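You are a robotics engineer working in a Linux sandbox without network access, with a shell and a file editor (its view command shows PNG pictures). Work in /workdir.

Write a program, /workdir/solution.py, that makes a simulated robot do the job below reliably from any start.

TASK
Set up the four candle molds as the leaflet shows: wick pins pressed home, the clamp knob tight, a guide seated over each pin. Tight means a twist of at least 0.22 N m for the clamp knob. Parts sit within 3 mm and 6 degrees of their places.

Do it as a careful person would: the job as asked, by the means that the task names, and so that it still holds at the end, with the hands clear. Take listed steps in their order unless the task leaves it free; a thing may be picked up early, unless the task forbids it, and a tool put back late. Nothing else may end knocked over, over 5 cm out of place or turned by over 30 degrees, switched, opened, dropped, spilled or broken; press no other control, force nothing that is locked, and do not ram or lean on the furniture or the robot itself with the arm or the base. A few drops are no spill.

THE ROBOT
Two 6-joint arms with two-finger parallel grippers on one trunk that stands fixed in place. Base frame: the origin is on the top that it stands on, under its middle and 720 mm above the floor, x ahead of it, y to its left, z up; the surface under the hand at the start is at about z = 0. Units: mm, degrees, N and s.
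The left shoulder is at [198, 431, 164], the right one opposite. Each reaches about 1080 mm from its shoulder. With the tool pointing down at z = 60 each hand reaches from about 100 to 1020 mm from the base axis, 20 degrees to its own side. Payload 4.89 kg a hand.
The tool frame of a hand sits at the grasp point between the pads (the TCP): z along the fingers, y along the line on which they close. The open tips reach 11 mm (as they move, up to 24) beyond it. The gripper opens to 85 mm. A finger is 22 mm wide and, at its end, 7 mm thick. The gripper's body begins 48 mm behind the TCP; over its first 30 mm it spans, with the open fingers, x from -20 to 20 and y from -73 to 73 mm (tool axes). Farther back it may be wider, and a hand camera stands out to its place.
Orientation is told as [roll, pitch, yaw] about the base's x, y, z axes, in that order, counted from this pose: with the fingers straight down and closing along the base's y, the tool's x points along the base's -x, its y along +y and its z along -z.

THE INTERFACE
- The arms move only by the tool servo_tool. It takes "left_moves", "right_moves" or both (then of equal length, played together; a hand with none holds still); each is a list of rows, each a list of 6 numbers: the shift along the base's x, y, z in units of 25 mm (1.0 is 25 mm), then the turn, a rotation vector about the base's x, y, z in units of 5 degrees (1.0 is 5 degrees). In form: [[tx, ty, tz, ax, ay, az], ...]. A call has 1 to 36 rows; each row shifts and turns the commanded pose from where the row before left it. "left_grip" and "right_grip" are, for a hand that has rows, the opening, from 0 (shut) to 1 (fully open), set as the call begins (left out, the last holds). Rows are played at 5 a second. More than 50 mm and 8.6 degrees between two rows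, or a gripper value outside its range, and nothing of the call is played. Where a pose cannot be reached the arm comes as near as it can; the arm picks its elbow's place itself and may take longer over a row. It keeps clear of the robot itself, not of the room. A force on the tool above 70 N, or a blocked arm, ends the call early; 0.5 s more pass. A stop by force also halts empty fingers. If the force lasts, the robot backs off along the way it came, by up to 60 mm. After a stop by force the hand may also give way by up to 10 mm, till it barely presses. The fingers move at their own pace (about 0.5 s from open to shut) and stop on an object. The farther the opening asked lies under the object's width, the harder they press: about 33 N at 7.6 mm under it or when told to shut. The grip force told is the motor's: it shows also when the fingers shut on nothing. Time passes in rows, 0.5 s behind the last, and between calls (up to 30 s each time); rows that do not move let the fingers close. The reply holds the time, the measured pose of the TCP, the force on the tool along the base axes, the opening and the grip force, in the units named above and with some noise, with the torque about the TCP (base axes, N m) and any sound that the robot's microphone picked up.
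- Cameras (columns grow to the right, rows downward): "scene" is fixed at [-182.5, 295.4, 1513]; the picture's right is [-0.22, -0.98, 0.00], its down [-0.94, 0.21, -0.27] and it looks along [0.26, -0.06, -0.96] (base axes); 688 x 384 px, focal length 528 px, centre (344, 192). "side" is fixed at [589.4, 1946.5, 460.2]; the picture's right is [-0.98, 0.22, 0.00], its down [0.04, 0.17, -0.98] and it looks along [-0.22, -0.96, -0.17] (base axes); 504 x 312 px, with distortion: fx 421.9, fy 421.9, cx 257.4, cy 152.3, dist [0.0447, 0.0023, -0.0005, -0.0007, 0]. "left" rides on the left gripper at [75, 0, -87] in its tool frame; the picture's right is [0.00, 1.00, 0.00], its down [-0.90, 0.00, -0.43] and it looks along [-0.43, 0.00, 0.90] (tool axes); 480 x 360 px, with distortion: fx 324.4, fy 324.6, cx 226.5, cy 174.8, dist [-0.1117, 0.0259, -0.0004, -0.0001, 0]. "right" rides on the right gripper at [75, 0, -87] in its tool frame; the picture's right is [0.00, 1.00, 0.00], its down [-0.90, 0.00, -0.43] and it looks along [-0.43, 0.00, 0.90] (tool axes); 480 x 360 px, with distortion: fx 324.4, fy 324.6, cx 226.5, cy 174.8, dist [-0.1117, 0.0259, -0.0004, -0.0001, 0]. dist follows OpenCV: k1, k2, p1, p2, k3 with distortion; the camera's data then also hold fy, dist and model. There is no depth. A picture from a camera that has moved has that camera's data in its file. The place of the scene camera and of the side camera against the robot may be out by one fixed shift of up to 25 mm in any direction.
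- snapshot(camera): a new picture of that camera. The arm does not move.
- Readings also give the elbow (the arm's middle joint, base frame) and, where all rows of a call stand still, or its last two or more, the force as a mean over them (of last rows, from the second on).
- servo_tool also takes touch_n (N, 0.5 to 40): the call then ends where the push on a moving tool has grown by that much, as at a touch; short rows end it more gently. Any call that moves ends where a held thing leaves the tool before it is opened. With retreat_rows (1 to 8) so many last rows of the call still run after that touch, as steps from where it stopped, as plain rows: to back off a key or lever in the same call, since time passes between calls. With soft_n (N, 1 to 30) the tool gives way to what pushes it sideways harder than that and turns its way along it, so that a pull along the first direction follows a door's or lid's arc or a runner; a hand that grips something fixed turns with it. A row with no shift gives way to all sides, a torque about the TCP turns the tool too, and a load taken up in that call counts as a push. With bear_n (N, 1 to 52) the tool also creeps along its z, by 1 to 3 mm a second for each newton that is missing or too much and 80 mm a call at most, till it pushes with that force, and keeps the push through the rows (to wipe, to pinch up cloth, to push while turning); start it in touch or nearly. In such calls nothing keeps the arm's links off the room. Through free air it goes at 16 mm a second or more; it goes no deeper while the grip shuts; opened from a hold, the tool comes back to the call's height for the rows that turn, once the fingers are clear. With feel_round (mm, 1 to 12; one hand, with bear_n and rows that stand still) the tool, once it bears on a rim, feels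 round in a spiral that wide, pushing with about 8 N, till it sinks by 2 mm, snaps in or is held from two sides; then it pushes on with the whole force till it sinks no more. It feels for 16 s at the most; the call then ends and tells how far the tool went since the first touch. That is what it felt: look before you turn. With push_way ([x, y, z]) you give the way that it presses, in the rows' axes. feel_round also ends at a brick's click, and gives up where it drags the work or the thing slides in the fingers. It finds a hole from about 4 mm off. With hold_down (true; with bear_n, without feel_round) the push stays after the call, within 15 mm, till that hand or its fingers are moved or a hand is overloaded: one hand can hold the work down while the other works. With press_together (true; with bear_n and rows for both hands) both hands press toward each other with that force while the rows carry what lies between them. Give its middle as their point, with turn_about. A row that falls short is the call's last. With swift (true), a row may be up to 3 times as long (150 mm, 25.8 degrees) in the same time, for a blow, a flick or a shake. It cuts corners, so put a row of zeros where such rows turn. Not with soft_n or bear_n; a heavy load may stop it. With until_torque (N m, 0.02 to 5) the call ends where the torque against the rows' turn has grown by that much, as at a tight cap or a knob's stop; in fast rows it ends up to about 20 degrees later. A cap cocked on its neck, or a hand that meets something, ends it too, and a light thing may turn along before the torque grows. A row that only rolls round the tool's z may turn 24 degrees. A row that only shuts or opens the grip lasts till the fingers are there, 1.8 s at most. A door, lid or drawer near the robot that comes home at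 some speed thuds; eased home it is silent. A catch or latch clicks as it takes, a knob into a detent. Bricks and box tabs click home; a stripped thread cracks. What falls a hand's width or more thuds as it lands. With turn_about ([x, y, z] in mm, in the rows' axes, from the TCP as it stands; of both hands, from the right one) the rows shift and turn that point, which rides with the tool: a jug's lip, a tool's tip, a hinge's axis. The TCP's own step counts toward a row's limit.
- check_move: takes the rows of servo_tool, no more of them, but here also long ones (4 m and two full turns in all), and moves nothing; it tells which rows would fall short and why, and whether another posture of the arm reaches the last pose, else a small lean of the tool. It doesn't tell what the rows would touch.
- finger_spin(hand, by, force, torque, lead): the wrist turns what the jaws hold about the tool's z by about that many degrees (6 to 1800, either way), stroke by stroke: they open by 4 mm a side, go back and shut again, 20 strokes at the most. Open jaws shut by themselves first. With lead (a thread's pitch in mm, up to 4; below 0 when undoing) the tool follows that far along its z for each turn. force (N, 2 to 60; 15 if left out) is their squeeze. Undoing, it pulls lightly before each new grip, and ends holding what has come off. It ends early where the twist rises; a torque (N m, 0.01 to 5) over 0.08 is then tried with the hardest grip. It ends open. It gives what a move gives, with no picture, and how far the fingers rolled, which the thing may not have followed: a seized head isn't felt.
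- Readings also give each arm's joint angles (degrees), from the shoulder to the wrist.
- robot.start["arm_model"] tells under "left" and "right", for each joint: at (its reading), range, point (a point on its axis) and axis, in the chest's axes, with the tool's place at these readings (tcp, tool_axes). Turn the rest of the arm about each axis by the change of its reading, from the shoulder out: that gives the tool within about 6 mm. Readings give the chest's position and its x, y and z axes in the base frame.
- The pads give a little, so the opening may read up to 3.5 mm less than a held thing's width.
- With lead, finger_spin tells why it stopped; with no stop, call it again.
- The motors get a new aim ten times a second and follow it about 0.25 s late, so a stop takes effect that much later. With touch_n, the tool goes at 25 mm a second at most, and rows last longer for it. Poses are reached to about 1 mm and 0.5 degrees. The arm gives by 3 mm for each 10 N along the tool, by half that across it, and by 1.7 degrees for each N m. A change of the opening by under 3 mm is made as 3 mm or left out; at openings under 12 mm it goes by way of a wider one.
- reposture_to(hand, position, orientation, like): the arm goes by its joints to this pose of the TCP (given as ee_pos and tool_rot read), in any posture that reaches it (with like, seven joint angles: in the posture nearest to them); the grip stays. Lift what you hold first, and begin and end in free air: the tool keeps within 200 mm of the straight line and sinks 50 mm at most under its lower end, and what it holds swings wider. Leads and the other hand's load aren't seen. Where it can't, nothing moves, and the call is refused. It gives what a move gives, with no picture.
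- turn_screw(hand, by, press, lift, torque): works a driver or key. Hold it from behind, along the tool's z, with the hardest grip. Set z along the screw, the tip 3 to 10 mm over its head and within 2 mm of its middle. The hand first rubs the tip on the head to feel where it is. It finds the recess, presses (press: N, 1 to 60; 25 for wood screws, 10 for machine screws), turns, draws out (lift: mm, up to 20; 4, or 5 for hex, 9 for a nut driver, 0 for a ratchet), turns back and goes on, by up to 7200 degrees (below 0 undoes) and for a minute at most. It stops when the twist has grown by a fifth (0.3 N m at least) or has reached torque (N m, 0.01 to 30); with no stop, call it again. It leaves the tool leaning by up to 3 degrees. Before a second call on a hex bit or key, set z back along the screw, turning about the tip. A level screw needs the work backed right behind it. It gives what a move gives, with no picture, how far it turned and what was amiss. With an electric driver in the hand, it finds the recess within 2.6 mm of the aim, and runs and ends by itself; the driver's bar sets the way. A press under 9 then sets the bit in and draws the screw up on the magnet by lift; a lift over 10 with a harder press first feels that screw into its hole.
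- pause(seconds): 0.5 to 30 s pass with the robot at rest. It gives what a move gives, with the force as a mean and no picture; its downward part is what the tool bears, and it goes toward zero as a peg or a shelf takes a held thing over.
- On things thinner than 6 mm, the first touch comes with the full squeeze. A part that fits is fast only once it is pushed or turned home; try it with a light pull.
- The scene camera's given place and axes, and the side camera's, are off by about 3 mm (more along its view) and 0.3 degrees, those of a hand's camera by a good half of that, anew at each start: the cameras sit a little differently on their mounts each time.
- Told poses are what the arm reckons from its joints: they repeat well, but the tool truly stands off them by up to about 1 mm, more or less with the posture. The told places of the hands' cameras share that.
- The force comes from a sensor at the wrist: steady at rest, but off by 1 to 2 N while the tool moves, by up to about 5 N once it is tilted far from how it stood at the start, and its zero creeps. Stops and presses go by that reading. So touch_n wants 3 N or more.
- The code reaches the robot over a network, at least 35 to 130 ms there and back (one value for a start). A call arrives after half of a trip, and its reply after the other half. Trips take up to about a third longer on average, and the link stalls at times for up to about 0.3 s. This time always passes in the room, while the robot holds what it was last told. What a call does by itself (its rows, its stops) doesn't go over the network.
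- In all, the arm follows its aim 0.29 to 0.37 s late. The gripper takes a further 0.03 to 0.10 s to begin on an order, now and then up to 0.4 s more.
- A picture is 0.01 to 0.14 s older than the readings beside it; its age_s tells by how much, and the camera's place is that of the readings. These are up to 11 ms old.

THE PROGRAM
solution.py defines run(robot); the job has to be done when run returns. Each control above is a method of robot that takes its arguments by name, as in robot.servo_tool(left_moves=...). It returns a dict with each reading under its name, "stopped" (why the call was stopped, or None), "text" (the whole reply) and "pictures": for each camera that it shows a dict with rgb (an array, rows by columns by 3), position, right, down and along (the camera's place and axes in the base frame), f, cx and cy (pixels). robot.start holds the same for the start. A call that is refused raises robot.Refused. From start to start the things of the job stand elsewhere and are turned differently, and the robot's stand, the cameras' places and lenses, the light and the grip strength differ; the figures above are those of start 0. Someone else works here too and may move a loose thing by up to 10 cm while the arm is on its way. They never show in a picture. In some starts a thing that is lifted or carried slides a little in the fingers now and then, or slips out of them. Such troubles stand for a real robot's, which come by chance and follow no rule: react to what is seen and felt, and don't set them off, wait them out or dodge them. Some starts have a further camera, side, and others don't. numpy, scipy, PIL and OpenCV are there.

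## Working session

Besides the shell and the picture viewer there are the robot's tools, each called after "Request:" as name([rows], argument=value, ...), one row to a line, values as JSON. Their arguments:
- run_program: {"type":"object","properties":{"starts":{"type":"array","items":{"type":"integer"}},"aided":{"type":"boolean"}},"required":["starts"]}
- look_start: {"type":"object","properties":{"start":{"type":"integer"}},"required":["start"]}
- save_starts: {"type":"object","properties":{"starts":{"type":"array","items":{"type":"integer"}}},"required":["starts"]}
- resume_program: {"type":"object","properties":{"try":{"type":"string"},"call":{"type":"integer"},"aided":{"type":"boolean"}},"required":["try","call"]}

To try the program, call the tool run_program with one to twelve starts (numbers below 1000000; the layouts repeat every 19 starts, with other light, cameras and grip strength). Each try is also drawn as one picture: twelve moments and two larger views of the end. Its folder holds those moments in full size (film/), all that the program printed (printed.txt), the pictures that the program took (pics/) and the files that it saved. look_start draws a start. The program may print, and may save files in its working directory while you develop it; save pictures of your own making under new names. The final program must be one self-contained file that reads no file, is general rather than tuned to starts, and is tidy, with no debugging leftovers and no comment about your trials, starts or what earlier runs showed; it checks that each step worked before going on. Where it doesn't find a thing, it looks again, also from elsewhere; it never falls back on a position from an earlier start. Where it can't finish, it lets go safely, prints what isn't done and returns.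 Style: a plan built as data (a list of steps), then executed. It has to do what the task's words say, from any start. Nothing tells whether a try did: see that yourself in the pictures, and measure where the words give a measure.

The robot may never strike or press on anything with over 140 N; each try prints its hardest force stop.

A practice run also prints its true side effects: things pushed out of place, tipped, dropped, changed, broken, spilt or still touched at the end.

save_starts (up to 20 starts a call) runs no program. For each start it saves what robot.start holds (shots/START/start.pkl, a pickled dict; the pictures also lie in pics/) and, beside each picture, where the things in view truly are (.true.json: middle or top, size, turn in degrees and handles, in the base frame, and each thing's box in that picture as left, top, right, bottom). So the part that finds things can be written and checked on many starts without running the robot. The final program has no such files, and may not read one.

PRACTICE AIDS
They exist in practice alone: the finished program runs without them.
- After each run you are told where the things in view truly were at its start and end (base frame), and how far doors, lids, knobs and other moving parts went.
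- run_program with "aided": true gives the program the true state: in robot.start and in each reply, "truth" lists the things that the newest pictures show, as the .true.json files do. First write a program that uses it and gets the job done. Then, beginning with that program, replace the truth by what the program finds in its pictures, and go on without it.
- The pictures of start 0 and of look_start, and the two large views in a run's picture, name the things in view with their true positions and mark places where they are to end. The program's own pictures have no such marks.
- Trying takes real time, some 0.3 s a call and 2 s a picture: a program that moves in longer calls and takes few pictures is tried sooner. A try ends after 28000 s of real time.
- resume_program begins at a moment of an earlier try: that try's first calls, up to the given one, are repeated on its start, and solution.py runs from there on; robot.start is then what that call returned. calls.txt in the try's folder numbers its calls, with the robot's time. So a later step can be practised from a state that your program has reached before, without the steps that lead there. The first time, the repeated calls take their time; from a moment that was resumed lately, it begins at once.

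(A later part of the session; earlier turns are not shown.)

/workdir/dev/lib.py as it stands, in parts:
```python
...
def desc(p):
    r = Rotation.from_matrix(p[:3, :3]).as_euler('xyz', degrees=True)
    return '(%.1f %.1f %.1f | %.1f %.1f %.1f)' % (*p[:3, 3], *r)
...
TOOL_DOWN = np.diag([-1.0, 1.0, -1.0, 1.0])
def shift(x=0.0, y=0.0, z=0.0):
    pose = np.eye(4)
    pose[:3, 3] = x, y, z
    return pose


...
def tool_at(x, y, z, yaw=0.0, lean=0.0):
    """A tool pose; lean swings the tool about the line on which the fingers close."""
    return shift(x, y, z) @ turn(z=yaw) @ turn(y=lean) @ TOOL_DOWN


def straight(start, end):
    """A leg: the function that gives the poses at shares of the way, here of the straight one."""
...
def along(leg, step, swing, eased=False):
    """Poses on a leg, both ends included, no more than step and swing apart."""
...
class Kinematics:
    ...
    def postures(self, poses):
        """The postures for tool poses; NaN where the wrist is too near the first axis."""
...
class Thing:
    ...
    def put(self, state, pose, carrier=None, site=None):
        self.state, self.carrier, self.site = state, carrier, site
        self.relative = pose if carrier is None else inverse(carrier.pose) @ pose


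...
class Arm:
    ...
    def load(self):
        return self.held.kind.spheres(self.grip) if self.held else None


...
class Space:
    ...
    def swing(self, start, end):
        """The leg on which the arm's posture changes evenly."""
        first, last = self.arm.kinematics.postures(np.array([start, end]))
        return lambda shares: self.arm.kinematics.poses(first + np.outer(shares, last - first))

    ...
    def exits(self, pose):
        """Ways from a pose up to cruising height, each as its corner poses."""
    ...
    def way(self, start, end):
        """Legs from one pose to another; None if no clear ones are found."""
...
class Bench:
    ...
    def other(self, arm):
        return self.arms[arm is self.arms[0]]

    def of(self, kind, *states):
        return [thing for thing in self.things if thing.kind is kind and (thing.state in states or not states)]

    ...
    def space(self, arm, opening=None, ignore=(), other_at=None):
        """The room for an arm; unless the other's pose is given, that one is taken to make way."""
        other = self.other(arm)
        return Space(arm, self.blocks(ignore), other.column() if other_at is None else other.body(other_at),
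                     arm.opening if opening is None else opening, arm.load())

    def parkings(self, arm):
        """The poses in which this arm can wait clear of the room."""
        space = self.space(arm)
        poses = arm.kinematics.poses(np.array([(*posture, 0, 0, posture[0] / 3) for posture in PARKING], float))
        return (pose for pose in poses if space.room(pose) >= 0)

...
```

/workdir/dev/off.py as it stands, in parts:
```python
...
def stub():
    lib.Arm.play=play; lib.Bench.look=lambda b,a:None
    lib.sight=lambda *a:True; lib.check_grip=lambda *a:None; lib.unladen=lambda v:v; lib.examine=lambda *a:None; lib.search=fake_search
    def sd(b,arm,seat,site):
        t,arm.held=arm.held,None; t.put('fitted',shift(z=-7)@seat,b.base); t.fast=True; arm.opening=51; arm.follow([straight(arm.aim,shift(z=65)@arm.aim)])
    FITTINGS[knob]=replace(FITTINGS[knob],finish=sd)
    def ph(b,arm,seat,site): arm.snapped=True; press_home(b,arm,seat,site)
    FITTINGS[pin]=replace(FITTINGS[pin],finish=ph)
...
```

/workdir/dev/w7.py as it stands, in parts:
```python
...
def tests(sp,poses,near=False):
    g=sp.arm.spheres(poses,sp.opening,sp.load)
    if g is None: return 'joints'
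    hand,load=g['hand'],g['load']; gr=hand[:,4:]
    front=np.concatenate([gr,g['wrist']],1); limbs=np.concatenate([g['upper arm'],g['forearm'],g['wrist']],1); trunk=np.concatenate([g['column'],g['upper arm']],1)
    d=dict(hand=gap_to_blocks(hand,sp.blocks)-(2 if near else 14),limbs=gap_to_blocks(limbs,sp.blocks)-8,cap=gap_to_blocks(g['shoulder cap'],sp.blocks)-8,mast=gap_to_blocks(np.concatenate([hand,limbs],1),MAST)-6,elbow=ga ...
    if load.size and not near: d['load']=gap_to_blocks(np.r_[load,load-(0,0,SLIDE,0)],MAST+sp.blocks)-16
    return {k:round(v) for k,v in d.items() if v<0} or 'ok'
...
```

```bash
cd /workdir/dev; ./r <<'E'
from off import *
import glob
for d in sorted(glob.glob('/workdir/shots/*'),key=lambda d:int(d.split('/')[-1])):
    s=pickle.load(open(d+'/start.pkl','rb'))
    print(d.split('/')[-1],np.round(s['left_joint angles']).astype(int).tolist(),np.round(s['left_ee_pos']).astype(int).tolist(),'|',np.round(s['right_joint angles']).astype(int).tolist(),np.round(s['right_ee_pos']).astype(int).tolist())
s=pickle.load(open('/workdir/shots/119/start.pkl','rb'))
print(s['left_elbow'],s['left_tool_rot']); print(s['arm_model']['left'])
s=pickle.load(open('/workdir/shots/5/start.pkl','rb'))
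print(s['arm_model']['left'])
E
grep -a "SHORT" ../runs/047_start119/log.txt | cut -c1-330
```

```text
0 [-95, -15, 0, 95, 80, 90, -95] [163, 804, 403] | [42, 9, 0, 86, 94, 90, 42] [385, 50, 311]
1 [-4, 0, 0, 96, 96, 90, -4] [560, 316, 306] | [5, -4, 0, 86, 82, 90, 6] [506, -243, 398]
2 [-22, -16, 0, 97, 81, 90, -22] [451, 434, 392] | [36, 1, 0, 85, 86, 90, 36] [388, -20, 375]
3 [-40, -24, 0, 106, 82, 90, -40] [387, 519, 364] | [40, 6, 0, 84, 90, 90, 40] [388, 24, 345]
4 [-74, -13, 0, 103, 90, 90, -74] [299, 764, 338] | [42, 9, 0, 76, 85, 90, 42] [385, 50, 379]
5 [-108, -23, 0, 118, 95, 90, -108] [90, 769, 279] | [0, 14, 0, 84, 98, 90, 0] [653, -282, 279]
6 [-94, -15, 0, 99, 83, 90, -94] [165, 805, 377] | [0, 14, 0, 85, 99, 90, 0] [653, -282, 272]
7 [-94, -16, 0, 105, 89, 90, -94] [166, 806, 335] | [39, 20, 0, 64, 83, 90, 39] [468, 80, 370]
8 [11, 2, 0, 82, 83, 90, 11] [527, 192, 392] | [0, -1, 0, 93, 92, 90, 0] [541, -282, 336]
9 [-14, -35, 0, 111, 76, 90, -14] [322, 349, 366] | [41, 7, 0, 86, 93, 90, 41] [387, 37, 324]
10 [25, 3, 0, 80, 84, 90, 25] [468, 80, 391] | [-17, 3, 0, 82, 86, 90, -17] [592, -444, 377]
11 [41, 8, 0, 88, 96, 90, 41] [385, -45, 300] | [-42, -30, 0, 109, 79, 90, -43] [350, -504, 364]
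12 [-42, -31, 0, 115, 84, 90, -42] [350, 500, 328] | [35, 15, 0, 64, 80, 90, 35] [473, 31, 402]
13 [-73, -9, 0, 103, 94, 90, -73] [315, 788, 315] | [38, 4, 0, 82, 86, 90, 38] [388, 11, 372]
14 [14, 4, 0, 85, 89, 90, 14] [537, 163, 350] | [8, -1, 0, 93, 92, 90, 8] [518, -216, 332]
15 [1, -9, 0, 94, 85, 90, 1] [485, 282, 375] | [14, 4, 0, 90, 94, 90, 14] [535, -168, 320]
16 [23, 1, 0, 80, 82, 90, 23] [464, 100, 404] | [-5, -8, 0, 90, 83, 90, -5] [502, -325, 394]
17 [-26, -16, 0, 103, 87, 90, -26] [456, 465, 349] | [0, 15, 0, 84, 99, 90, 0] [654, -282, 272]
18 [-44, -26, 0, 116, 91, 90, -44] [375, 534, 301] | [0, 14, 0, 81, 95, 90, 0] [654, -282, 301]
119 [-133, -74, 0, 94, 20, 90, -133] [276, 386, 410] | [0, 14, 0, 84, 99, 90, 0] [654, -282, 272]
[345.0, 127.9, 284.0] [0.0, 0.0, 0.0]
{'at': [-133.29, -73.63, 0.0, 93.79, 20.19, 89.98, -133.27], 'range': [[-170.0, 170.0], [-95.0, 112.0], [0.0, 0.0], [2.0, 164.0], [-66.0, 273.0], [-170.0, 170.0], [-175.0, 175.0]], 'point': [[60.0, 420.0, 0.0], [160.4, 514.6, 0.0], [160.4, 514.6, 0.0], [344.7, 128.0, 119.8], [252.1, 226.3, 487.8], [344.5, 313.4, 487.8], [275.9, 386.2, 387.8]], 'axis': [[0.0, 0.0, -1.0], [-0.7279, -0.6857, 0.0], [0.0, 0.0, 0.0], [-0.7279, -0.6857, 0.0], [0.7279, 0.6857, 0.0], [-0.6857, 0.7279, 0.0005], [0.0001, -0.0006, 1.0]], 'slides': [False, False, False, False, False, False, False], 'tcp': [275.9, 386.3, 245.8], 'tool_axes': [[-1.0, -0.0004, 0.0001], [-0.0004, 1.0, 0.0006], [-0.0001, 0.0006, -1.0]]}
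{'at': [-107.59, -23.14, 0.0, 118.03, 94.88, 90.01, -107.61], 'range': [[-170.0, 170.0], [-95.0, 112.0], [0.0, 0.0], [2.0, 164.0], [-66.0, 273.0], [-170.0, 170.0], [-175.0, 175.0]], 'point': [[60.0, 420.0, 0.0], [191.5, 461.7, 0.0], [191.5, 461.7, 0.0], [117.2, 262.9, 390.8], [-0.9, 635.2, 357.4], [120.2, 673.6, 357.4], [89.9, 768.9, 257.4]], 'axis': [[0.0, 0.0, -1.0], [-0.9532, -0.3022, 0.0], [0.0, 0.0, 0.0], [-0.9532, -0.3022, 0.0], [0.9532, 0.3022, 0.0], [-0.3022, 0.9532, -0.0002], [0.0001, 0.0003, 1.0]], 'slides': [False, False, False, False, False, False, False], 'tcp': [89.9, 768.8, 115.4], 'tool_axes': [[-1.0, 0.0004, 0.0001], [0.0004, 1.0, -0.0003], [-0.0001, -0.0003, -1.0]]}
   SHORT left False ['left hand would fall short: row 4, 5, 6, 7, 8, 9, 10, 11 (row 4: joint 1 at its end (1 is at the shoulder); short by 23.0 mm and 3.0 degrees; another posture of the arm reaches the last pose)'] [[-25. 462. 419.  30.   8. -12.]]
   SHORT left False ['left hand would fall short: row 10 (row 10: joint 2 at its end (1 is at the shoulder); short by 9.0 mm and 1.0 degrees; another posture of the arm reaches the last pose)'] [[ 15. 452. 383.  41. -10.  11.]]
   SHORT left False ['left hand would fall short: row 17, 18, 19, 20, 21, 23, 25 (row 17: joint 2 at its end (1 is at the shoulder); short by 9.0 mm and 7.0 degrees; another posture of the arm reaches the last pose)'] [[ 28. 461. 361.  23.   4.  44.]]
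   SHORT left False ['left hand would fall short: row 17, 18, 19 (row 17: joint 1 at its end (1 is at the shoulder); short by 16.0 mm and 0.0 degrees; another posture of the arm reaches the last pose)'] [[-54. 228. 468.  -0.  -1.  36.]]
   SHORT left False ['left hand would fall short: row 4, 5, 6, 7, 8, 9, 10, 15, 16 (row 4: joint 1 at its end (1 is at the shoulder); short by 34.0 mm and 5.0 degrees; another posture of the arm reaches the last pose)'] [[-27. 464. 453.  31.   8. -12.]]
   SHORT left False ['left hand would fall short: row 36 (row 36: joint 2, 6 at its end (1 is at the shoulder); short by 13.0 mm and 0.0 degrees; another posture of the arm reaches the last pose)'] [[ 26. 597. 325.  43.  13. -13.]]
   SHORT left False ['left hand would fall short: row 21, 22, 23 (row 21: joint 1 at its end (1 is at the shoulder); short by 16.0 mm and 0.0 degrees; another posture of the arm reaches the last pose)'] [[-54. 228. 499.  -0.  -1.  36.]]
   SHORT left False ['left hand would fall short: row 11, 12, 13, 14, 15, 16, 17, 18, 19, 20, 21, 22, 23 (row 11: joint 1 at its end (1 is at the shoulder); short by 8.0 mm and 1.0 degrees; another posture of the arm reaches the last pose)'] [[-37. 315. 469.  -8.  -0. -14.]]
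```

View /workdir/runs/047_start119/film.png

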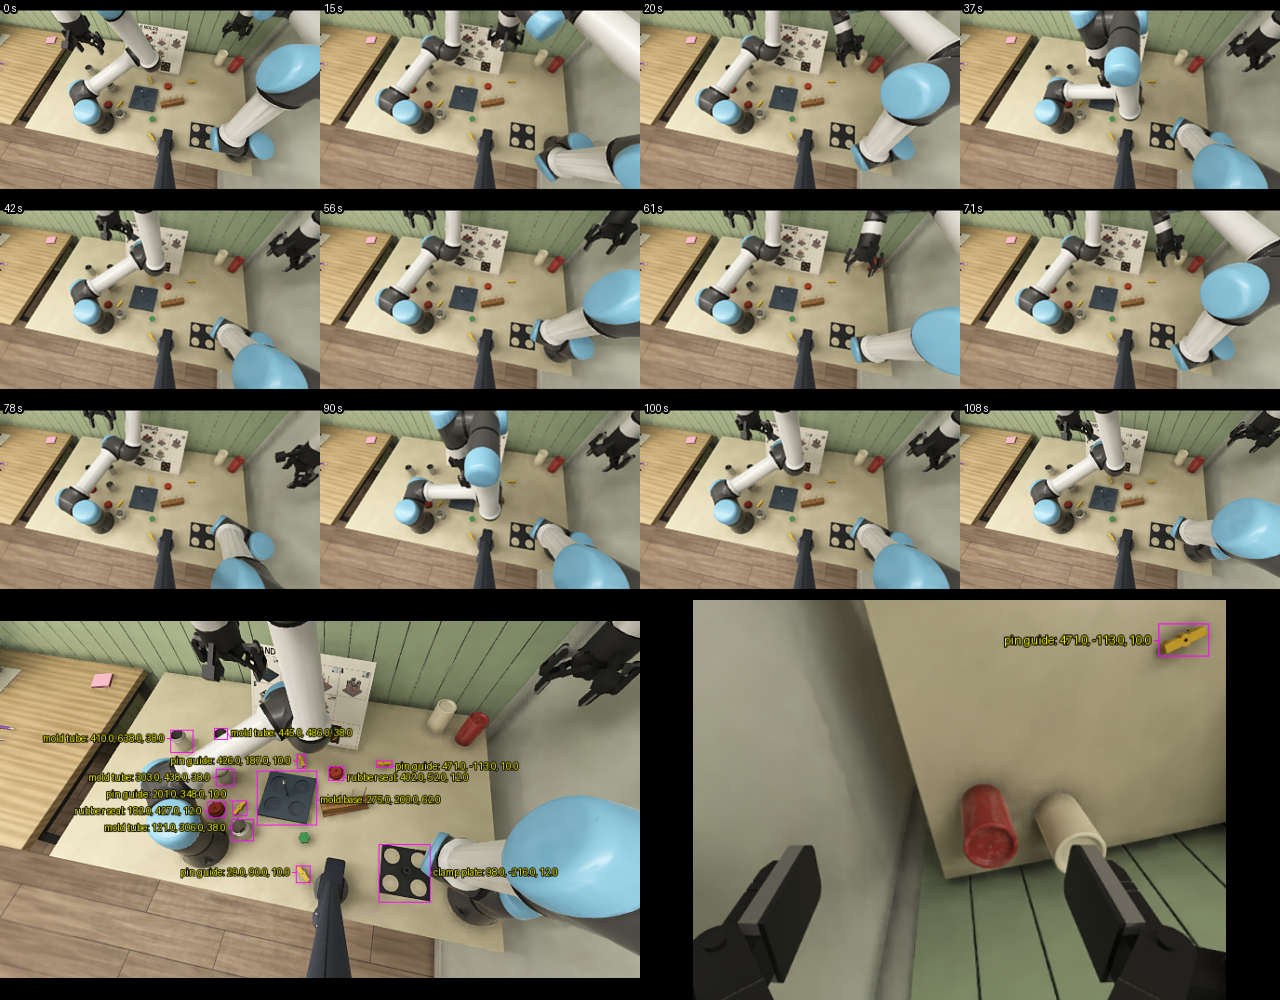

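Request:
save_starts(starts=[24,43,62,81,100,138,157,176,195,214,233,252,271,290,309,328,347,366,385,404])

```text
shots/24: start.pkl, pics/000_scene.true.json, pics/000_right.true.json, pics/000_left.true.json, pics/000_side.true.json
shots/43: start.pkl, pics/000_scene.true.json, pics/000_right.true.json, pics/000_left.true.json, pics/000_side.true.json
shots/62: start.pkl, pics/000_scene.true.json, pics/000_right.true.json, pics/000_left.true.json, pics/000_side.true.json
shots/81: start.pkl, pics/000_scene.true.json, pics/000_right.true.json, pics/000_left.true.json, pics/000_side.true.json
shots/100: start.pkl, pics/000_scene.true.json, pics/000_right.true.json, pics/000_left.true.json, pics/000_side.true.json
shots/138: start.pkl, pics/000_scene.true.json, pics/000_right.true.json, pics/000_left.true.json, pics/000_side.true.json
shots/157: start.pkl, pics/000_scene.true.json, pics/000_right.true.json, pics/000_left.true.json, pics/000_side.true.json
shots/176: start.pkl, pics/000_scene.true.json, pics/000_right.true.json, pics/000_left.true.json, pics/000_side.true.json
shots/195: start.pkl, pics/000_scene.true.json, pics/000_right.true.json, pics/000_left.true.json, pics/000_side.true.json
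shots/214: start.pkl, pics/000_scene.true.json, pics/000_right.true.json, pics/000_left.true.json, pics/000_side.true.json
shots/233: start.pkl, pics/000_scene.true.json, pics/000_right.true.json, pics/000_left.true.json, pics/000_side.true.json
shots/252: start.pkl, pics/000_scene.true.json, pics/000_right.true.json, pics/000_left.true.json, pics/000_side.true.json
shots/271: start.pkl, pics/000_scene.true.json, pics/000_right.true.json, pics/000_left.true.json, pics/000_side.true.json
shots/290: start.pkl, pics/000_scene.true.json, pics/000_right.true.json, pics/000_left.true.json, pics/000_side.true.json
shots/309: start.pkl, pics/000_scene.true.json, pics/000_right.true.json, pics/000_left.true.json, pics/000_side.true.json
shots/328: start.pkl, pics/000_scene.true.json, pics/000_right.true.json, pics/000_left.true.json, pics/000_side.true.json
shots/347: start.pkl, pics/000_scene.true.json, pics/000_right.true.json, pics/000_left.true.json, pics/000_side.true.json
shots/366: start.pkl, pics/000_scene.true.json, pics/000_right.true.json, pics/000_left.true.json, pics/000_side.true.json
shots/385: start.pkl, pics/000_scene.true.json, pics/000_right.true.json, pics/000_left.true.json, pics/000_side.true.json
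shots/404: start.pkl, pics/000_scene.true.json, pics/000_right.true.json, pics/000_left.true.json, pics/000_side.true.json
```

Request:
save_starts(starts=[500,501,502,503,504,505,506,507,508,509,510,511,512,513,514,515,516,517,519,520])

```text
shots/500: start.pkl, pics/000_scene.true.json, pics/000_right.true.json, pics/000_left.true.json, pics/000_side.true.json
shots/501: start.pkl, pics/000_scene.true.json, pics/000_right.true.json, pics/000_left.true.json, pics/000_side.true.json
shots/502: start.pkl, pics/000_scene.true.json, pics/000_right.true.json, pics/000_left.true.json, pics/000_side.true.json
shots/503: start.pkl, pics/000_scene.true.json, pics/000_right.true.json, pics/000_left.true.json, pics/000_side.true.json
shots/504: start.pkl, pics/000_scene.true.json, pics/000_right.true.json, pics/000_left.true.json, pics/000_side.true.json
shots/505: start.pkl, pics/000_scene.true.json, pics/000_right.true.json, pics/000_left.true.json, pics/000_side.true.json
shots/506: start.pkl, pics/000_scene.true.json, pics/000_right.true.json, pics/000_left.true.json, pics/000_side.true.json
shots/507: start.pkl, pics/000_scene.true.json, pics/000_right.true.json, pics/000_left.true.json, pics/000_side.true.json
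shots/508: start.pkl, pics/000_scene.true.json, pics/000_right.true.json, pics/000_left.true.json, pics/000_side.true.json
shots/509: start.pkl, pics/000_scene.true.json, pics/000_right.true.json, pics/000_left.true.json, pics/000_side.true.json
shots/510: start.pkl, pics/000_scene.true.json, pics/000_right.true.json, pics/000_left.true.json, pics/000_side.true.json
shots/511: start.pkl, pics/000_scene.true.json, pics/000_right.true.json, pics/000_left.true.json, pics/000_side.true.json
shots/512: start.pkl, pics/000_scene.true.json, pics/000_right.true.json, pics/000_left.true.json, pics/000_side.true.json
shots/513: start.pkl, pics/000_scene.true.json, pics/000_right.true.json, pics/000_left.true.json, pics/000_side.true.json
shots/514: start.pkl, pics/000_scene.true.json, pics/000_right.true.json, pics/000_left.true.json, pics/000_side.true.json
shots/515: start.pkl, pics/000_scene.true.json, pics/000_right.true.json, pics/000_left.true.json, pics/000_side.true.json
shots/516: start.pkl, pics/000_scene.true.json, pics/000_right.true.json, pics/000_left.true.json, pics/000_side.true.json
shots/517: start.pkl, pics/000_scene.true.json, pics/000_right.true.json, pics/000_left.true.json, pics/000_side.true.json
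shots/519: start.pkl, pics/000_scene.true.json, pics/000_right.true.json, pics/000_left.true.json, pics/000_side.true.json
shots/520: start.pkl, pics/000_scene.true.json, pics/000_right.true.json, pics/000_left.true.json, pics/000_side.true.json
```

Request:
save_starts(starts=[521,522,523,524,525,526,527,528,529,530,531,532,533,534,535,536,538,539,540,541])

```text
shots/521: start.pkl, pics/000_scene.true.json, pics/000_right.true.json, pics/000_left.true.json, pics/000_side.true.json
shots/522: start.pkl, pics/000_scene.true.json, pics/000_right.true.json, pics/000_left.true.json, pics/000_side.true.json
shots/523: start.pkl, pics/000_scene.true.json, pics/000_right.true.json, pics/000_left.true.json, pics/000_side.true.json
shots/524: start.pkl, pics/000_scene.true.json, pics/000_right.true.json, pics/000_left.true.json, pics/000_side.true.json
shots/525: start.pkl, pics/000_scene.true.json, pics/000_right.true.json, pics/000_left.true.json, pics/000_side.true.json
shots/526: start.pkl, pics/000_scene.true.json, pics/000_right.true.json, pics/000_left.true.json, pics/000_side.true.json
shots/527: start.pkl, pics/000_scene.true.json, pics/000_right.true.json, pics/000_left.true.json, pics/000_side.true.json
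shots/528: start.pkl, pics/000_scene.true.json, pics/000_right.true.json, pics/000_left.true.json, pics/000_side.true.json
shots/529: start.pkl, pics/000_scene.true.json, pics/000_right.true.json, pics/000_left.true.json, pics/000_side.true.json
shots/530: start.pkl, pics/000_scene.true.json, pics/000_right.true.json, pics/000_left.true.json, pics/000_side.true.json
shots/531: start.pkl, pics/000_scene.true.json, pics/000_right.true.json, pics/000_left.true.json, pics/000_side.true.json
shots/532: start.pkl, pics/000_scene.true.json, pics/000_right.true.json, pics/000_left.true.json, pics/000_side.true.json
shots/533: start.pkl, pics/000_scene.true.json, pics/000_right.true.json, pics/000_left.true.json, pics/000_side.true.json
shots/534: start.pkl, pics/000_scene.true.json, pics/000_right.true.json, pics/000_left.true.json, pics/000_side.true.json
shots/535: start.pkl, pics/000_scene.true.json, pics/000_right.true.json, pics/000_left.true.json, pics/000_side.true.json
shots/536: start.pkl, pics/000_scene.true.json, pics/000_right.true.json, pics/000_left.true.json, pics/000_side.true.json
shots/538: start.pkl, pics/000_scene.true.json, pics/000_right.true.json, pics/000_left.true.json, pics/000_side.true.json
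shots/539: start.pkl, pics/000_scene.true.json, pics/000_right.true.json, pics/000_left.true.json, pics/000_side.true.json
shots/540: start.pkl, pics/000_scene.true.json, pics/000_right.true.json, pics/000_left.true.json, pics/000_side.true.json
shots/541: start.pkl, pics/000_scene.true.json, pics/000_right.true.json, pics/000_left.true.json, pics/000_side.true.json
```

```bash
cd /workdir/dev; ./r <<'E'
from off import *
import glob
R=[]
for d in sorted(glob.glob('/workdir/shots/*'),key=lambda d:(int(d.split('/')[-1])%19,int(d.split('/')[-1]))):
    n=int(d.split('/')[-1]); s=pickle.load(open(d+'/start.pkl','rb'))
    out=[]
    for a in('left','right'):
        q=np.array(s[a+'_joint angles']); 
        reach=425*np.sin(np.radians(q[1]))+392*np.sin(np.radians(q[1]+q[3]))+100*np.cos(np.radians(q[1]+q[3]-q[4]))
        out.append((round(q[0]),round(reach),round(s[a+'_ee_pos'][2]),round(q[5]),np.abs(s[a+'_tool_rot']).max().round()))
    R.append((n,out))
for lay in range(19):
    print(lay,' '.join('%d:L%s,%s R%s,%s'%(n,o[0][0],o[0][1],o[1][0],o[1][1]) for n,o in R if n%19==lay))
print({o[i][3:] for n,o in R for i in(0,1)}, min(o[i][2] for n,o in R for i in(0,1)),max(o[i][2] for n,o in R for i in(0,1)))
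E
```

```text
0 0:L-95,374 R42,556 513:L-73,420 R30,655 532:L-38,457 R42,553
1 1:L-4,493 R5,460 514:L8,477 R11,503 533:L5,508 R4,505
2 2:L-22,368 R36,499 515:L-13,343 R34,594 534:L-27,350 R38,517
3 3:L-40,314 R40,536 516:L-41,440 R42,557 535:L-43,438 R41,548
4 4:L-74,398 R42,555 517:L-72,416 R32,573 536:L-40,465 R43,567
5 5:L-108,324 R0,594 24:L-109,322 R0,594 43:L-1,196 R0,594 62:L-3,187 R0,594 81:L-111,321 R0,595 100:L0,199 R0,594 119:L-133,-172 R0,594 138:L-4,179 R0,594 157:L-111,321 R0,594 176:L2,212 R0,594 195:L1,209 R0,454 214:L-88,496 R0,594 233:L-1,199 R0,594 252:L-4,181 R0,594 271:L-6,170 R0,594 290:L-108,323 R0,595 309:L-133,-161 R0,594 328:L-111,321 R0,595 347:L-2,193 R0,594 366:L-109,322 R0,594 385:L-108,323 R0,595 404:L-108,323 R0,594
6 6:L-94,376 R0,593 500:L-94,380 R0,594 519:L-25,320 R0,594 538:L-94,379 R0,594
7 7:L-94,377 R39,631 501:L-94,629 R41,550 520:L-30,364 R40,539 539:L-73,429 R29,650
8 8:L11,502 R0,482 502:L16,538 R6,461 521:L21,477 R-7,533 540:L9,484 R-8,510
9 9:L-14,235 R41,545 503:L-74,403 R39,534 522:L-12,249 R41,547 541:L-44,431 R38,525
10 10:L25,513 R-17,515 504:L24,507 R-14,445 523:L18,558 R-4,399
11 11:L41,552 R-42,270 505:L31,661 R-96,364 524:L29,648 R-72,431
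12 12:L-42,270 R35,597 506:L-37,464 R43,568 525:L-25,327 R35,596
13 13:L-73,427 R38,524 507:L-72,432 R42,555 526:L-38,268 R38,521
14 14:L14,525 R8,483 508:L7,472 R5,454 527:L16,543 R0,531
15 15:L1,427 R14,520 509:L6,468 R3,584 528:L6,540 R21,481
16 16:L23,497 R-5,432 510:L21,477 R-12,499 529:L13,515 R-7,504
17 17:L-26,375 R0,594 511:L-28,527 R0,594 530:L-31,503 R0,594
18 18:L-44,306 R0,594 512:L-48,286 R0,594 531:L-48,443 R0,594
{(90, np.float64(0.0))} 271 410
```

```bash
cd /workdir/dev; cat > w9.py <<'E'
from rv import *
from w7 import tests
b,arm,v=load('047_start93',35)
stub()
t=[t for t in b.of(seal,'loose')][0]
arm.pose=arm.aim=tool_at(301.3,425,128,61.1); arm.opening=42.8; t.put('lost',shift(301,425,100))
for a in b.arms: print(a.name,a.kinematics.postures(a.aim).round(),desc(a.aim@TOOL_DOWN))
o=b.other(arm)
for a in b.arms:
    sp=b.space(a,other_at=b.other(a).aim)
    print(a.name,'here',tests(sp,a.aim,True),'alone',tests(b.space(a),a.aim,True))
    for w in list(sp.exits(a.aim))[:7]: print(' exit',desc(w[-1]),tests(sp,w[-1]),[tests(sp,along(straight(x,c),10,5),True) for x,c in zip(w,w[1:])])
    for p in b.parkings(a): print('  park',a.kinematics.postures(p).round(),sp.way(a.aim,p) is not None,b.space(a).way(a.aim,p) is not None,tests(sp,along(sp.swing(a.aim,p),16,5)))
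E
OMP_NUM_THREADS=1 python3 w9.py | cut -c1-170; tail -5 ../runs/047_start93/calls.txt; grep -n "299.9\|300\.[0-9] s" ../runs/047_start93/calls.txt | head; sed -n '200,215p' ../runs/047_start93/calls.txt | tr '\n' ';'
```

```text
left [[-150.  399.  459.   -0.   -0.  -51.]] (-219.8 735.9 381.1 | -0.1 -0.4 99.6)
right [[ 65. 869. 206.  -0.  -0.   4.]] (301.3 425.0 128.0 | 0.0 0.0 61.1)
left here ok alone ok
 exit (-219.8 735.9 381.1 | -179.9 0.4 -80.4) ok []
 exit (-219.8 735.9 381.1 | -179.9 0.4 -80.4) ok []
 exit (-219.8 735.9 427.8 | -179.9 0.4 -80.4) ok ['ok']
  park [[-110.  400.  460.   -0.   -0.  -37.]] False True {'other': -58}
  park [[-70. 380. 460.  -0.  -0. -23.]] False True {'other': -73}
  park [[-150.  400.  460.   -0.   -0.  -50.]] True True ok
  park [[-40. 400. 460.  -0.  -0. -13.]] False True {'other': -73}
  park [[-20. 380. 480.  -0.  -0.  -7.]] False True {'other': -73}
  park [[ -5. 380. 480.  -0.  -0.  -2.]] False True {'other': -73}
  park [[-10. 600. 480.  -0.  -0.  -3.]] False True {'other': -73}
  park [[-10. 330. 600.  -0.  -0.  -3.]] False True {'other': -73}
  park [[ 15. 600. 500.  -0.  -0.   5.]] False True {'other': -73}
  park [[ 30. 450. 620.  -0.  -0.  10.]] False True {'other': -73}
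  park [[ 45. 350. 700.  -0.  -0.  15.]] False True {'other': -73}
right here ok alone ok
 exit (301.3 425.0 182.6 | -180.0 0.0 -118.9) joints ['joints']
 exit (301.3 425.0 312.6 | -180.0 0.0 -118.9) joints ['joints']
 exit (276.6 338.5 312.6 | -180.0 0.0 -118.9) {'other': -5} ['joints', 'joints']
 exit (276.6 338.5 312.6 | -180.0 0.0 -118.9) {'other': -5} ['joints', 'joints']
 exit (301.3 425.0 432.6 | -180.0 0.0 -118.9) joints ['joints']
 exit (276.6 338.5 432.6 | -180.0 0.0 -118.9) joints ['joints', 'joints']
 exit (276.6 338.5 432.6 | -180.0 0.0 -118.9) joints ['joints', 'joints']
  park [[-40. 400. 460.  -0.  -0. -13.]] False True {'hand': -2}
  park [[-20. 380. 480.  -0.  -0.  -7.]] False True ok
  park [[ -5. 380. 480.  -0.  -0.  -2.]] False True ok
  park [[-10. 600. 480.  -0.  -0.  -3.]] False True {'hand': -9}
  park [[-10. 330. 600.  -0.  -0.  -3.]] False True ok
  park [[ 15. 600. 500.  -0.  -0.   5.]] False True ok
  park [[ 30. 450. 620.  -0.  -0.  10.]] False True ok
  park [[ 45. 350. 700.  -0.  -0.  15.]] False True ok
354 1439.6 s servo_tool
355 1444.7 s servo_tool
356 1449.6 s servo_tool
357 1454.0 s servo_tool
358 1485.3 s servo_tool
177:177 299.9 s servo_tool
328:328 1300.2 s servo_tool
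200 432.2 s servo_tool;201 447.9 s servo_tool;202 452.5 s servo_tool;203 457.5 s servo_tool;204 462.8 s servo_tool;205 467.6 s servo_tool;206 472.3 s servo_tool;207 477.9 s servo_tool;208 509.2 s servo_tool;209 514.6 s servo_tool;210 520.1 s servo_tool;211 525.4 s servo_tool;212 531.0 s servo_tool;213 536.6 s servo_tool;214 542.3 s servo_tool;215 571.7 s servo_tool;
```

```bash
cd /workdir; ls; wc -l src/*; cat src/00_geometry.py src/10_kinematics.py
```

```text
__pycache__
dev
pics
runs
shots
solution.py
src
src_ctx10
src_ctx11
src_ctx12
src_ctx5
src_ctx7
start0
   164 src/00_geometry.py
   119 src/10_kinematics.py
   383 src/20_vision.py
   221 src/30_parts.py
   273 src/40_arms.py
   119 src/50_finding.py
   117 src/55_locating.py
   178 src/60_bench.py
   313 src/65_search.py
   377 src/70_handling.py
   103 src/75_room.py
   167 src/80_fitting.py
    73 src/90_plan.py
  2607 total
# ---------------------------------------------------------------------------
# Geometry. Poses are 4 x 4 matrices in mm; angles are in degrees.
# ---------------------------------------------------------------------------

UP = np.array([0.0, 0.0, 1.0])
TOOL_DOWN = np.diag([-1.0, 1.0, -1.0, 1.0])


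def shift(x=0.0, y=0.0, z=0.0):
    pose = np.eye(4)
    pose[:3, 3] = x, y, z
    return pose


def turn(x=0.0, y=0.0, z=0.0):
    """The pose turned by the rotation vector (x, y, z)."""
    pose = np.eye(4)
    pose[:3, :3] = cv2.Rodrigues(np.radians([x, y, z], dtype=float))[0]
    return pose


def inverse(pose):
    return np.linalg.inv(pose)


def apply(pose, points):
    return np.asarray(points, float) @ pose[:3, :3].T + pose[:3, 3]


def place_of(pose):
    return pose[..., :3, 3]


def yaw_of(pose):
    return np.degrees(np.arctan2(pose[1, 0], pose[0, 0]))


def tilt_of(pose):
    return np.degrees(np.arccos(np.clip(pose[2, 2], -1.0, 1.0)))


def rotation_between(start, end):
    """The rotation vector, in base axes, that leads from one pose to another."""
    return Rotation.from_matrix(end[:3, :3] @ start[:3, :3].T).as_rotvec(degrees=True)


def wrap(angle, period=360.0):
    return (angle + period / 2) % period - period / 2


def length(vector):
    return np.linalg.norm(vector, axis=-1)


def apart(first, second):
    """The level distance between two poses."""
    return float(length((place_of(first) - place_of(second))[:2]))


def aligned(pose, like, period):
    """The pose turned about its z to be most like another: by a multiple of a period or, if that is 0, freely."""
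    off = inverse(pose) @ like
    angle = np.degrees(np.arctan2(off[1, 0] - off[0, 1], off[0, 0] + off[1, 1]))
    return pose @ turn(z=angle - wrap(angle, period) if period else angle)


def misfit(pose, place, period):
    """How far a pose is from a place: across, along the place's z, in tilt and in the turn that shows."""
    off = inverse(place) @ aligned(pose, place, period)
    return np.array([length(off[:2, 3]), abs(off[2, 3]), tilt_of(off), abs(yaw_of(off))])


def tool_at(x, y, z, yaw=0.0, lean=0.0):
    """A tool pose; lean swings the tool about the line on which the fingers close."""
    return shift(x, y, z) @ turn(z=yaw) @ turn(y=lean) @ TOOL_DOWN


def straight(start, end):
    """A leg: the function that gives the poses at shares of the way, here of the straight one."""
    offset, rotation = place_of(end) - place_of(start), rotation_between(start, end)

    def leg(shares):
        poses = np.tile(np.eye(4), (len(shares), 1, 1))
        poses[:, :3, :3] = Rotation.from_rotvec(np.outer(shares, rotation), degrees=True).as_matrix() @ start[:3, :3]
        poses[:, :3, 3] = place_of(start) + np.outer(shares, offset)
        return poses
    return leg


def along(leg, step, swing, eased=False):
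    """Poses on a leg, both ends included, no more than step and swing apart."""
    probe = leg(np.linspace(0.0, 1.0, 13))
    cosines = (np.einsum("nij,nij->n", probe[1:, :3, :3], probe[:-1, :3, :3]) - 1) / 2
    effort = 12 * max(length(np.diff(place_of(probe), axis=0)).max() / step,
                      np.degrees(np.arccos(np.clip(cosines.min(), -1, 1))) / swing)
    shares = np.linspace(0.0, 1.0, max(1, int(np.ceil(effort * (1.5 if eased else 1.0)))) + 1)
    return leg(shares * shares * (3 - 2 * shares) if eased else shares)


def circle(radius, z, x=0.0, y=0.0, corners=40):
    angle = np.arange(corners) * 2 * np.pi / corners
    return np.c_[x + radius * np.cos(angle), y + radius * np.sin(angle), np.full(corners, float(z))]


def drum(radius, low, high, top_radius=None, x=0.0, y=0.0):
    return np.r_[circle(radius, low, x, y), circle(top_radius or radius, high, x, y)]


def brick(xs, ys, zs):
    return np.array([(x, y, z) for z in zs for x in xs for y in ys], float)


def beads(start, end, radius, count):
    """A row of spheres (x, y, z, radius)."""
    return np.c_[np.linspace(start, end, count), np.full(count, float(radius))]


@dataclass
class Block:
    """An obstacle: a box around its pose's origin, widened in its own x and y by a radius."""
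    pose: np.ndarray
    half: tuple
    radius: float = 0.0

    @property
    def corners(self):
        return apply(self.pose, brick((-1, 1), (-1, 1), (-1, 1)) * np.add(self.half, (self.radius, self.radius, 0)))


def block(pose, xs, ys, zs, radius=0.0):
    spans = np.array([xs, ys, zs], float)
    return Block(pose @ shift(*spans.mean(1)), tuple((spans[:, 1] - spans[:, 0]) / 2), radius)


def post(pose, radius, low, high):
    return block(pose, (0, 0), (0, 0), (low, high), radius)


def gap_to_blocks(spheres, blocks, horizon=60.0):
    """The least distance between spheres (..., 4) and blocks, up to the horizon."""
    spheres = spheres.reshape(-1, 4)
    least = horizon
    for item in blocks:
        extent = np.abs(item.pose[:3, :3]) @ (np.array(item.half) + [item.radius, item.radius, 0.0])
        near = spheres[spheres[:, 2] - spheres[:, 3] < item.pose[2, 3] + extent[2] + least]
        near = near[(np.abs(near[:, :2] - item.pose[:2, 3]) - near[:, 3:] < extent[:2] + least).all(1)]
        if len(near):
            out = np.abs((near[:, :3] - item.pose[:3, 3]) @ item.pose[:3, :3]) - item.half
            side = length(np.maximum(out[:, :2], 0)) + np.minimum(out[:, :2].max(1), 0) - item.radius
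            both = np.c_[side, out[:, 2]]
            gaps = length(np.maximum(both, 0)) + np.minimum(both.max(1), 0) - near[:, 3]
            least = min(least, gaps.min())
            if least < 0:
                break
    return least


def gap_between(first, second):
    """The least distance between two sets of spheres (poses, n, 4), pose by pose."""
    ones, others = first[..., :3], second[..., :3]
    squares = (ones ** 2).sum(-1)[:, :, None] + (others ** 2).sum(-1)[:, None] - 2 * ones @ others.swapaxes(1, 2)
    return ((np.sqrt(np.abs(squares)) - second[:, None, :, 3]).min(2) - first[..., 3]).min()


# ---------------------------------------------------------------------------
# The arms. A posture is (heading, reach, height, pitch, roll, twist): the
# first joint, the wrist's place in the arm's plane, the tool's lean within
# and out of that plane, and the last joint. The left arm mirrors the right.
# ---------------------------------------------------------------------------

UPPER_ARM, FOREARM, WRIST_ASIDE, WRIST_AHEAD, WRIST_TO_TCP = 425.0, 392.0, 134.0, 100.0, 242.0
JOINT_RANGES = np.array([(-165, -90, 20, -60, -62, -171), (165, 107, 161, 265, 62, 171)])
FULL_OPENING = 85.0
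BOX = np.vstack([beads((-42, -8, z), (-42, 8, z), 16, 2) for z in (-96, -112)])     # opposite the hand's camera


def tip_depth(opening):
    """How far the finger tips reach beyond the TCP at this opening."""
    return float(np.sqrt(57.0 ** 2 - (opening / 2 - 5.0) ** 2)) - 32.5


def hand_spheres(opening):
    """Spheres in the tool frame that cover the box, the gripper's body, its camera and the fingers."""
    tip, inner = tip_depth(opening), opening / 2
    rows = [BOX, beads((0, 0, -128), (0, 0, -100), 41, 2), beads((0, -24, -70), (0, 24, -70), 25, 3),
            beads((80, -5, -97), (80, 5, -97), 19, 2), beads((45, 0, -128), (62, 0, -114), 15, 2)]
    for side in (-1, 1):
        for out, back, radius, count in ((3.5, 3.5, 4, 4), (5, 12, 5, 3), (7, 22, 7.5, 2), (9, 34, 9, 2),
                                         (11, 46, 12, 2), (22, 52, 10, 2)):
            edge = (11 if back < 40 else 17) - radius + 0.5
            y = side * (inner + out)
            rows.append(beads((-edge, y, tip - back), (edge, y, tip - back), radius, count))
        knuckle = side * (44 + 0.18 * opening)
        rows.append(beads((-7, knuckle, -62), (7, knuckle, -62), 16, 2))
        rows.append(beads((-5, knuckle * 0.9, -84), (5, knuckle * 0.9, -84), 17, 2))
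    return np.vstack(rows)


def carried(poses, spheres):
    """Spheres given in the tool frame, at each of the tool poses."""
    centres = np.einsum("nij,kj->nki", poses[:, :3, :3], spheres[:, :3]) + poses[:, None, :3, 3]
    return np.concatenate([centres, np.broadcast_to(spheres[:, 3:], centres.shape[:2] + (1,))], 2)


class Kinematics:
    def __init__(self, shoulder):
        self.shoulder = np.array(shoulder, float)
        self.mirror = np.array([1.0, -np.sign(shoulder[1]), 1.0])

    def postures(self, poses):
        """The postures for tool poses; NaN where the wrist is too near the first axis."""
        poses = np.reshape(poses, (-1, 4, 4))
        tool_x, tool_z = poses[:, :3, 0] * self.mirror, poses[:, :3, 2] * self.mirror
        wrist = (place_of(poses) - self.shoulder) * self.mirror - WRIST_TO_TCP * tool_z
        square = (wrist[:, :2] ** 2).sum(1) - WRIST_ASIDE ** 2
        reach = np.sqrt(np.where(square > 0, square, np.nan))
        heading = np.arctan2(wrist[:, 1], wrist[:, 0]) - np.arctan2(WRIST_ASIDE, reach)
        ahead, aside = self._plane(heading)
        link = np.cross(tool_z, aside)
        link /= length(link)[:, None]
        pitch = np.arctan2(-link[:, 2], (link * ahead).sum(1))
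        roll = -np.arcsin(np.clip((tool_z * aside).sum(1), -1, 1))
        twist = np.arctan2((tool_x * np.cross(link, tool_z)).sum(1), -(tool_x * link).sum(1))
        return np.c_[wrap(np.degrees(heading)), reach, wrist[:, 2], np.degrees(np.c_[pitch, roll, twist])]

    @staticmethod
    def _plane(heading):
        cos, sin = np.cos(heading), np.sin(heading)
        return np.c_[cos, sin, 0 * cos], np.c_[-sin, cos, 0 * cos]

    def _frames(self, postures):
        heading, pitch, roll, twist = np.radians(postures[:, [0, 3, 4, 5]]).T[:, :, None]
        ahead, aside = self._plane(heading[:, 0])
        link = np.cos(pitch) * ahead - np.sin(pitch) * UP
        tool_z = -np.cos(roll) * (np.sin(pitch) * ahead + np.cos(pitch) * UP) - np.sin(roll) * aside
        tool_x = -np.cos(twist) * link + np.sin(twist) * np.cross(link, tool_z)
        wrist = postures[:, 1:2] * ahead + postures[:, 2:3] * UP + WRIST_ASIDE * aside
        return ahead, aside, link, tool_x, tool_z, wrist

    def poses(self, postures):
        _, _, _, tool_x, tool_z, wrist = self._frames(np.reshape(postures, (-1, 6)))
        poses = np.tile(np.eye(4), (len(wrist), 1, 1))
        poses[:, :3, 0], poses[:, :3, 2] = tool_x * self.mirror, tool_z * self.mirror
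        poses[:, :3, 1] = np.cross(poses[:, :3, 2], poses[:, :3, 0])
        poses[:, :3, 3] = (wrist + WRIST_TO_TCP * tool_z) * self.mirror + self.shoulder
        return poses

    def links(self, postures, checked=True):
        """Spheres (postures, n, 4) on each of the arm's parts; None beyond the joints."""
        postures = np.reshape(postures, (-1, 6))
        if not np.isfinite(postures).all():
            return None
        ahead, aside, link, _, tool_z, wrist = self._frames(postures)
        end = wrist - WRIST_AHEAD * link - WRIST_ASIDE * aside
        out, high = (end * ahead).sum(1), end[:, 2]
        bend = np.arccos(np.clip((out ** 2 + high ** 2 - UPPER_ARM ** 2 - FOREARM ** 2)
                                 / (2 * UPPER_ARM * FOREARM), -1, 1))
        slope = np.arctan2(out, high) - np.arctan2(FOREARM * np.sin(bend), UPPER_ARM + FOREARM * np.cos(bend))
        joints = np.c_[postures[:, 0], np.degrees(np.c_[slope, bend, slope + bend]), postures[:, 4:]]
        joints[:, 3] -= postures[:, 3]
        if checked and ((joints < JOINT_RANGES[0]) | (joints > JOINT_RANGES[1])).any():
            return None
        elbow = UPPER_ARM * (np.sin(slope)[:, None] * ahead + np.cos(slope)[:, None] * UP)
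        zero = 0 * elbow

        def rod(start, stop, radius, count):
            centres = np.linspace(start, stop, count, axis=1) * self.mirror + self.shoulder
            return np.concatenate([centres, np.full(centres.shape[:2] + (1,), float(radius))], 2)

        cap = [186 * aside + 38 * (np.cos(angle) * ahead - np.sin(angle) * UP)
               for angle in np.radians(range(0, 181, 30))]
        return {
            "shoulder cap": np.concatenate([rod(point, point, 24, 1) for point in cap], 1),
            "column": rod(zero - 130 * UP, zero + 15 * UP, 62, 5),
            "upper arm": np.concatenate([rod(75 * aside, 156 * aside, 62, 3),
                                         rod(138 * aside, elbow + 138 * aside, 51, 11)[:, 1:-1],
                                         rod(elbow + 15 * aside, elbow + 145 * aside, 62, 4)], 1),
            "forearm": rod(elbow + 7 * aside, end + 7 * aside, 42, 11)[:, 1:],
            "wrist": np.concatenate([rod(end - 15 * aside, end + 100 * aside, 42, 4),
                                     rod(wrist - 115 * link, wrist - 35 * link, 42, 3),
                                     rod(wrist - 15 * tool_z, wrist + 75 * tool_z, 42, 3)], 1)}
```

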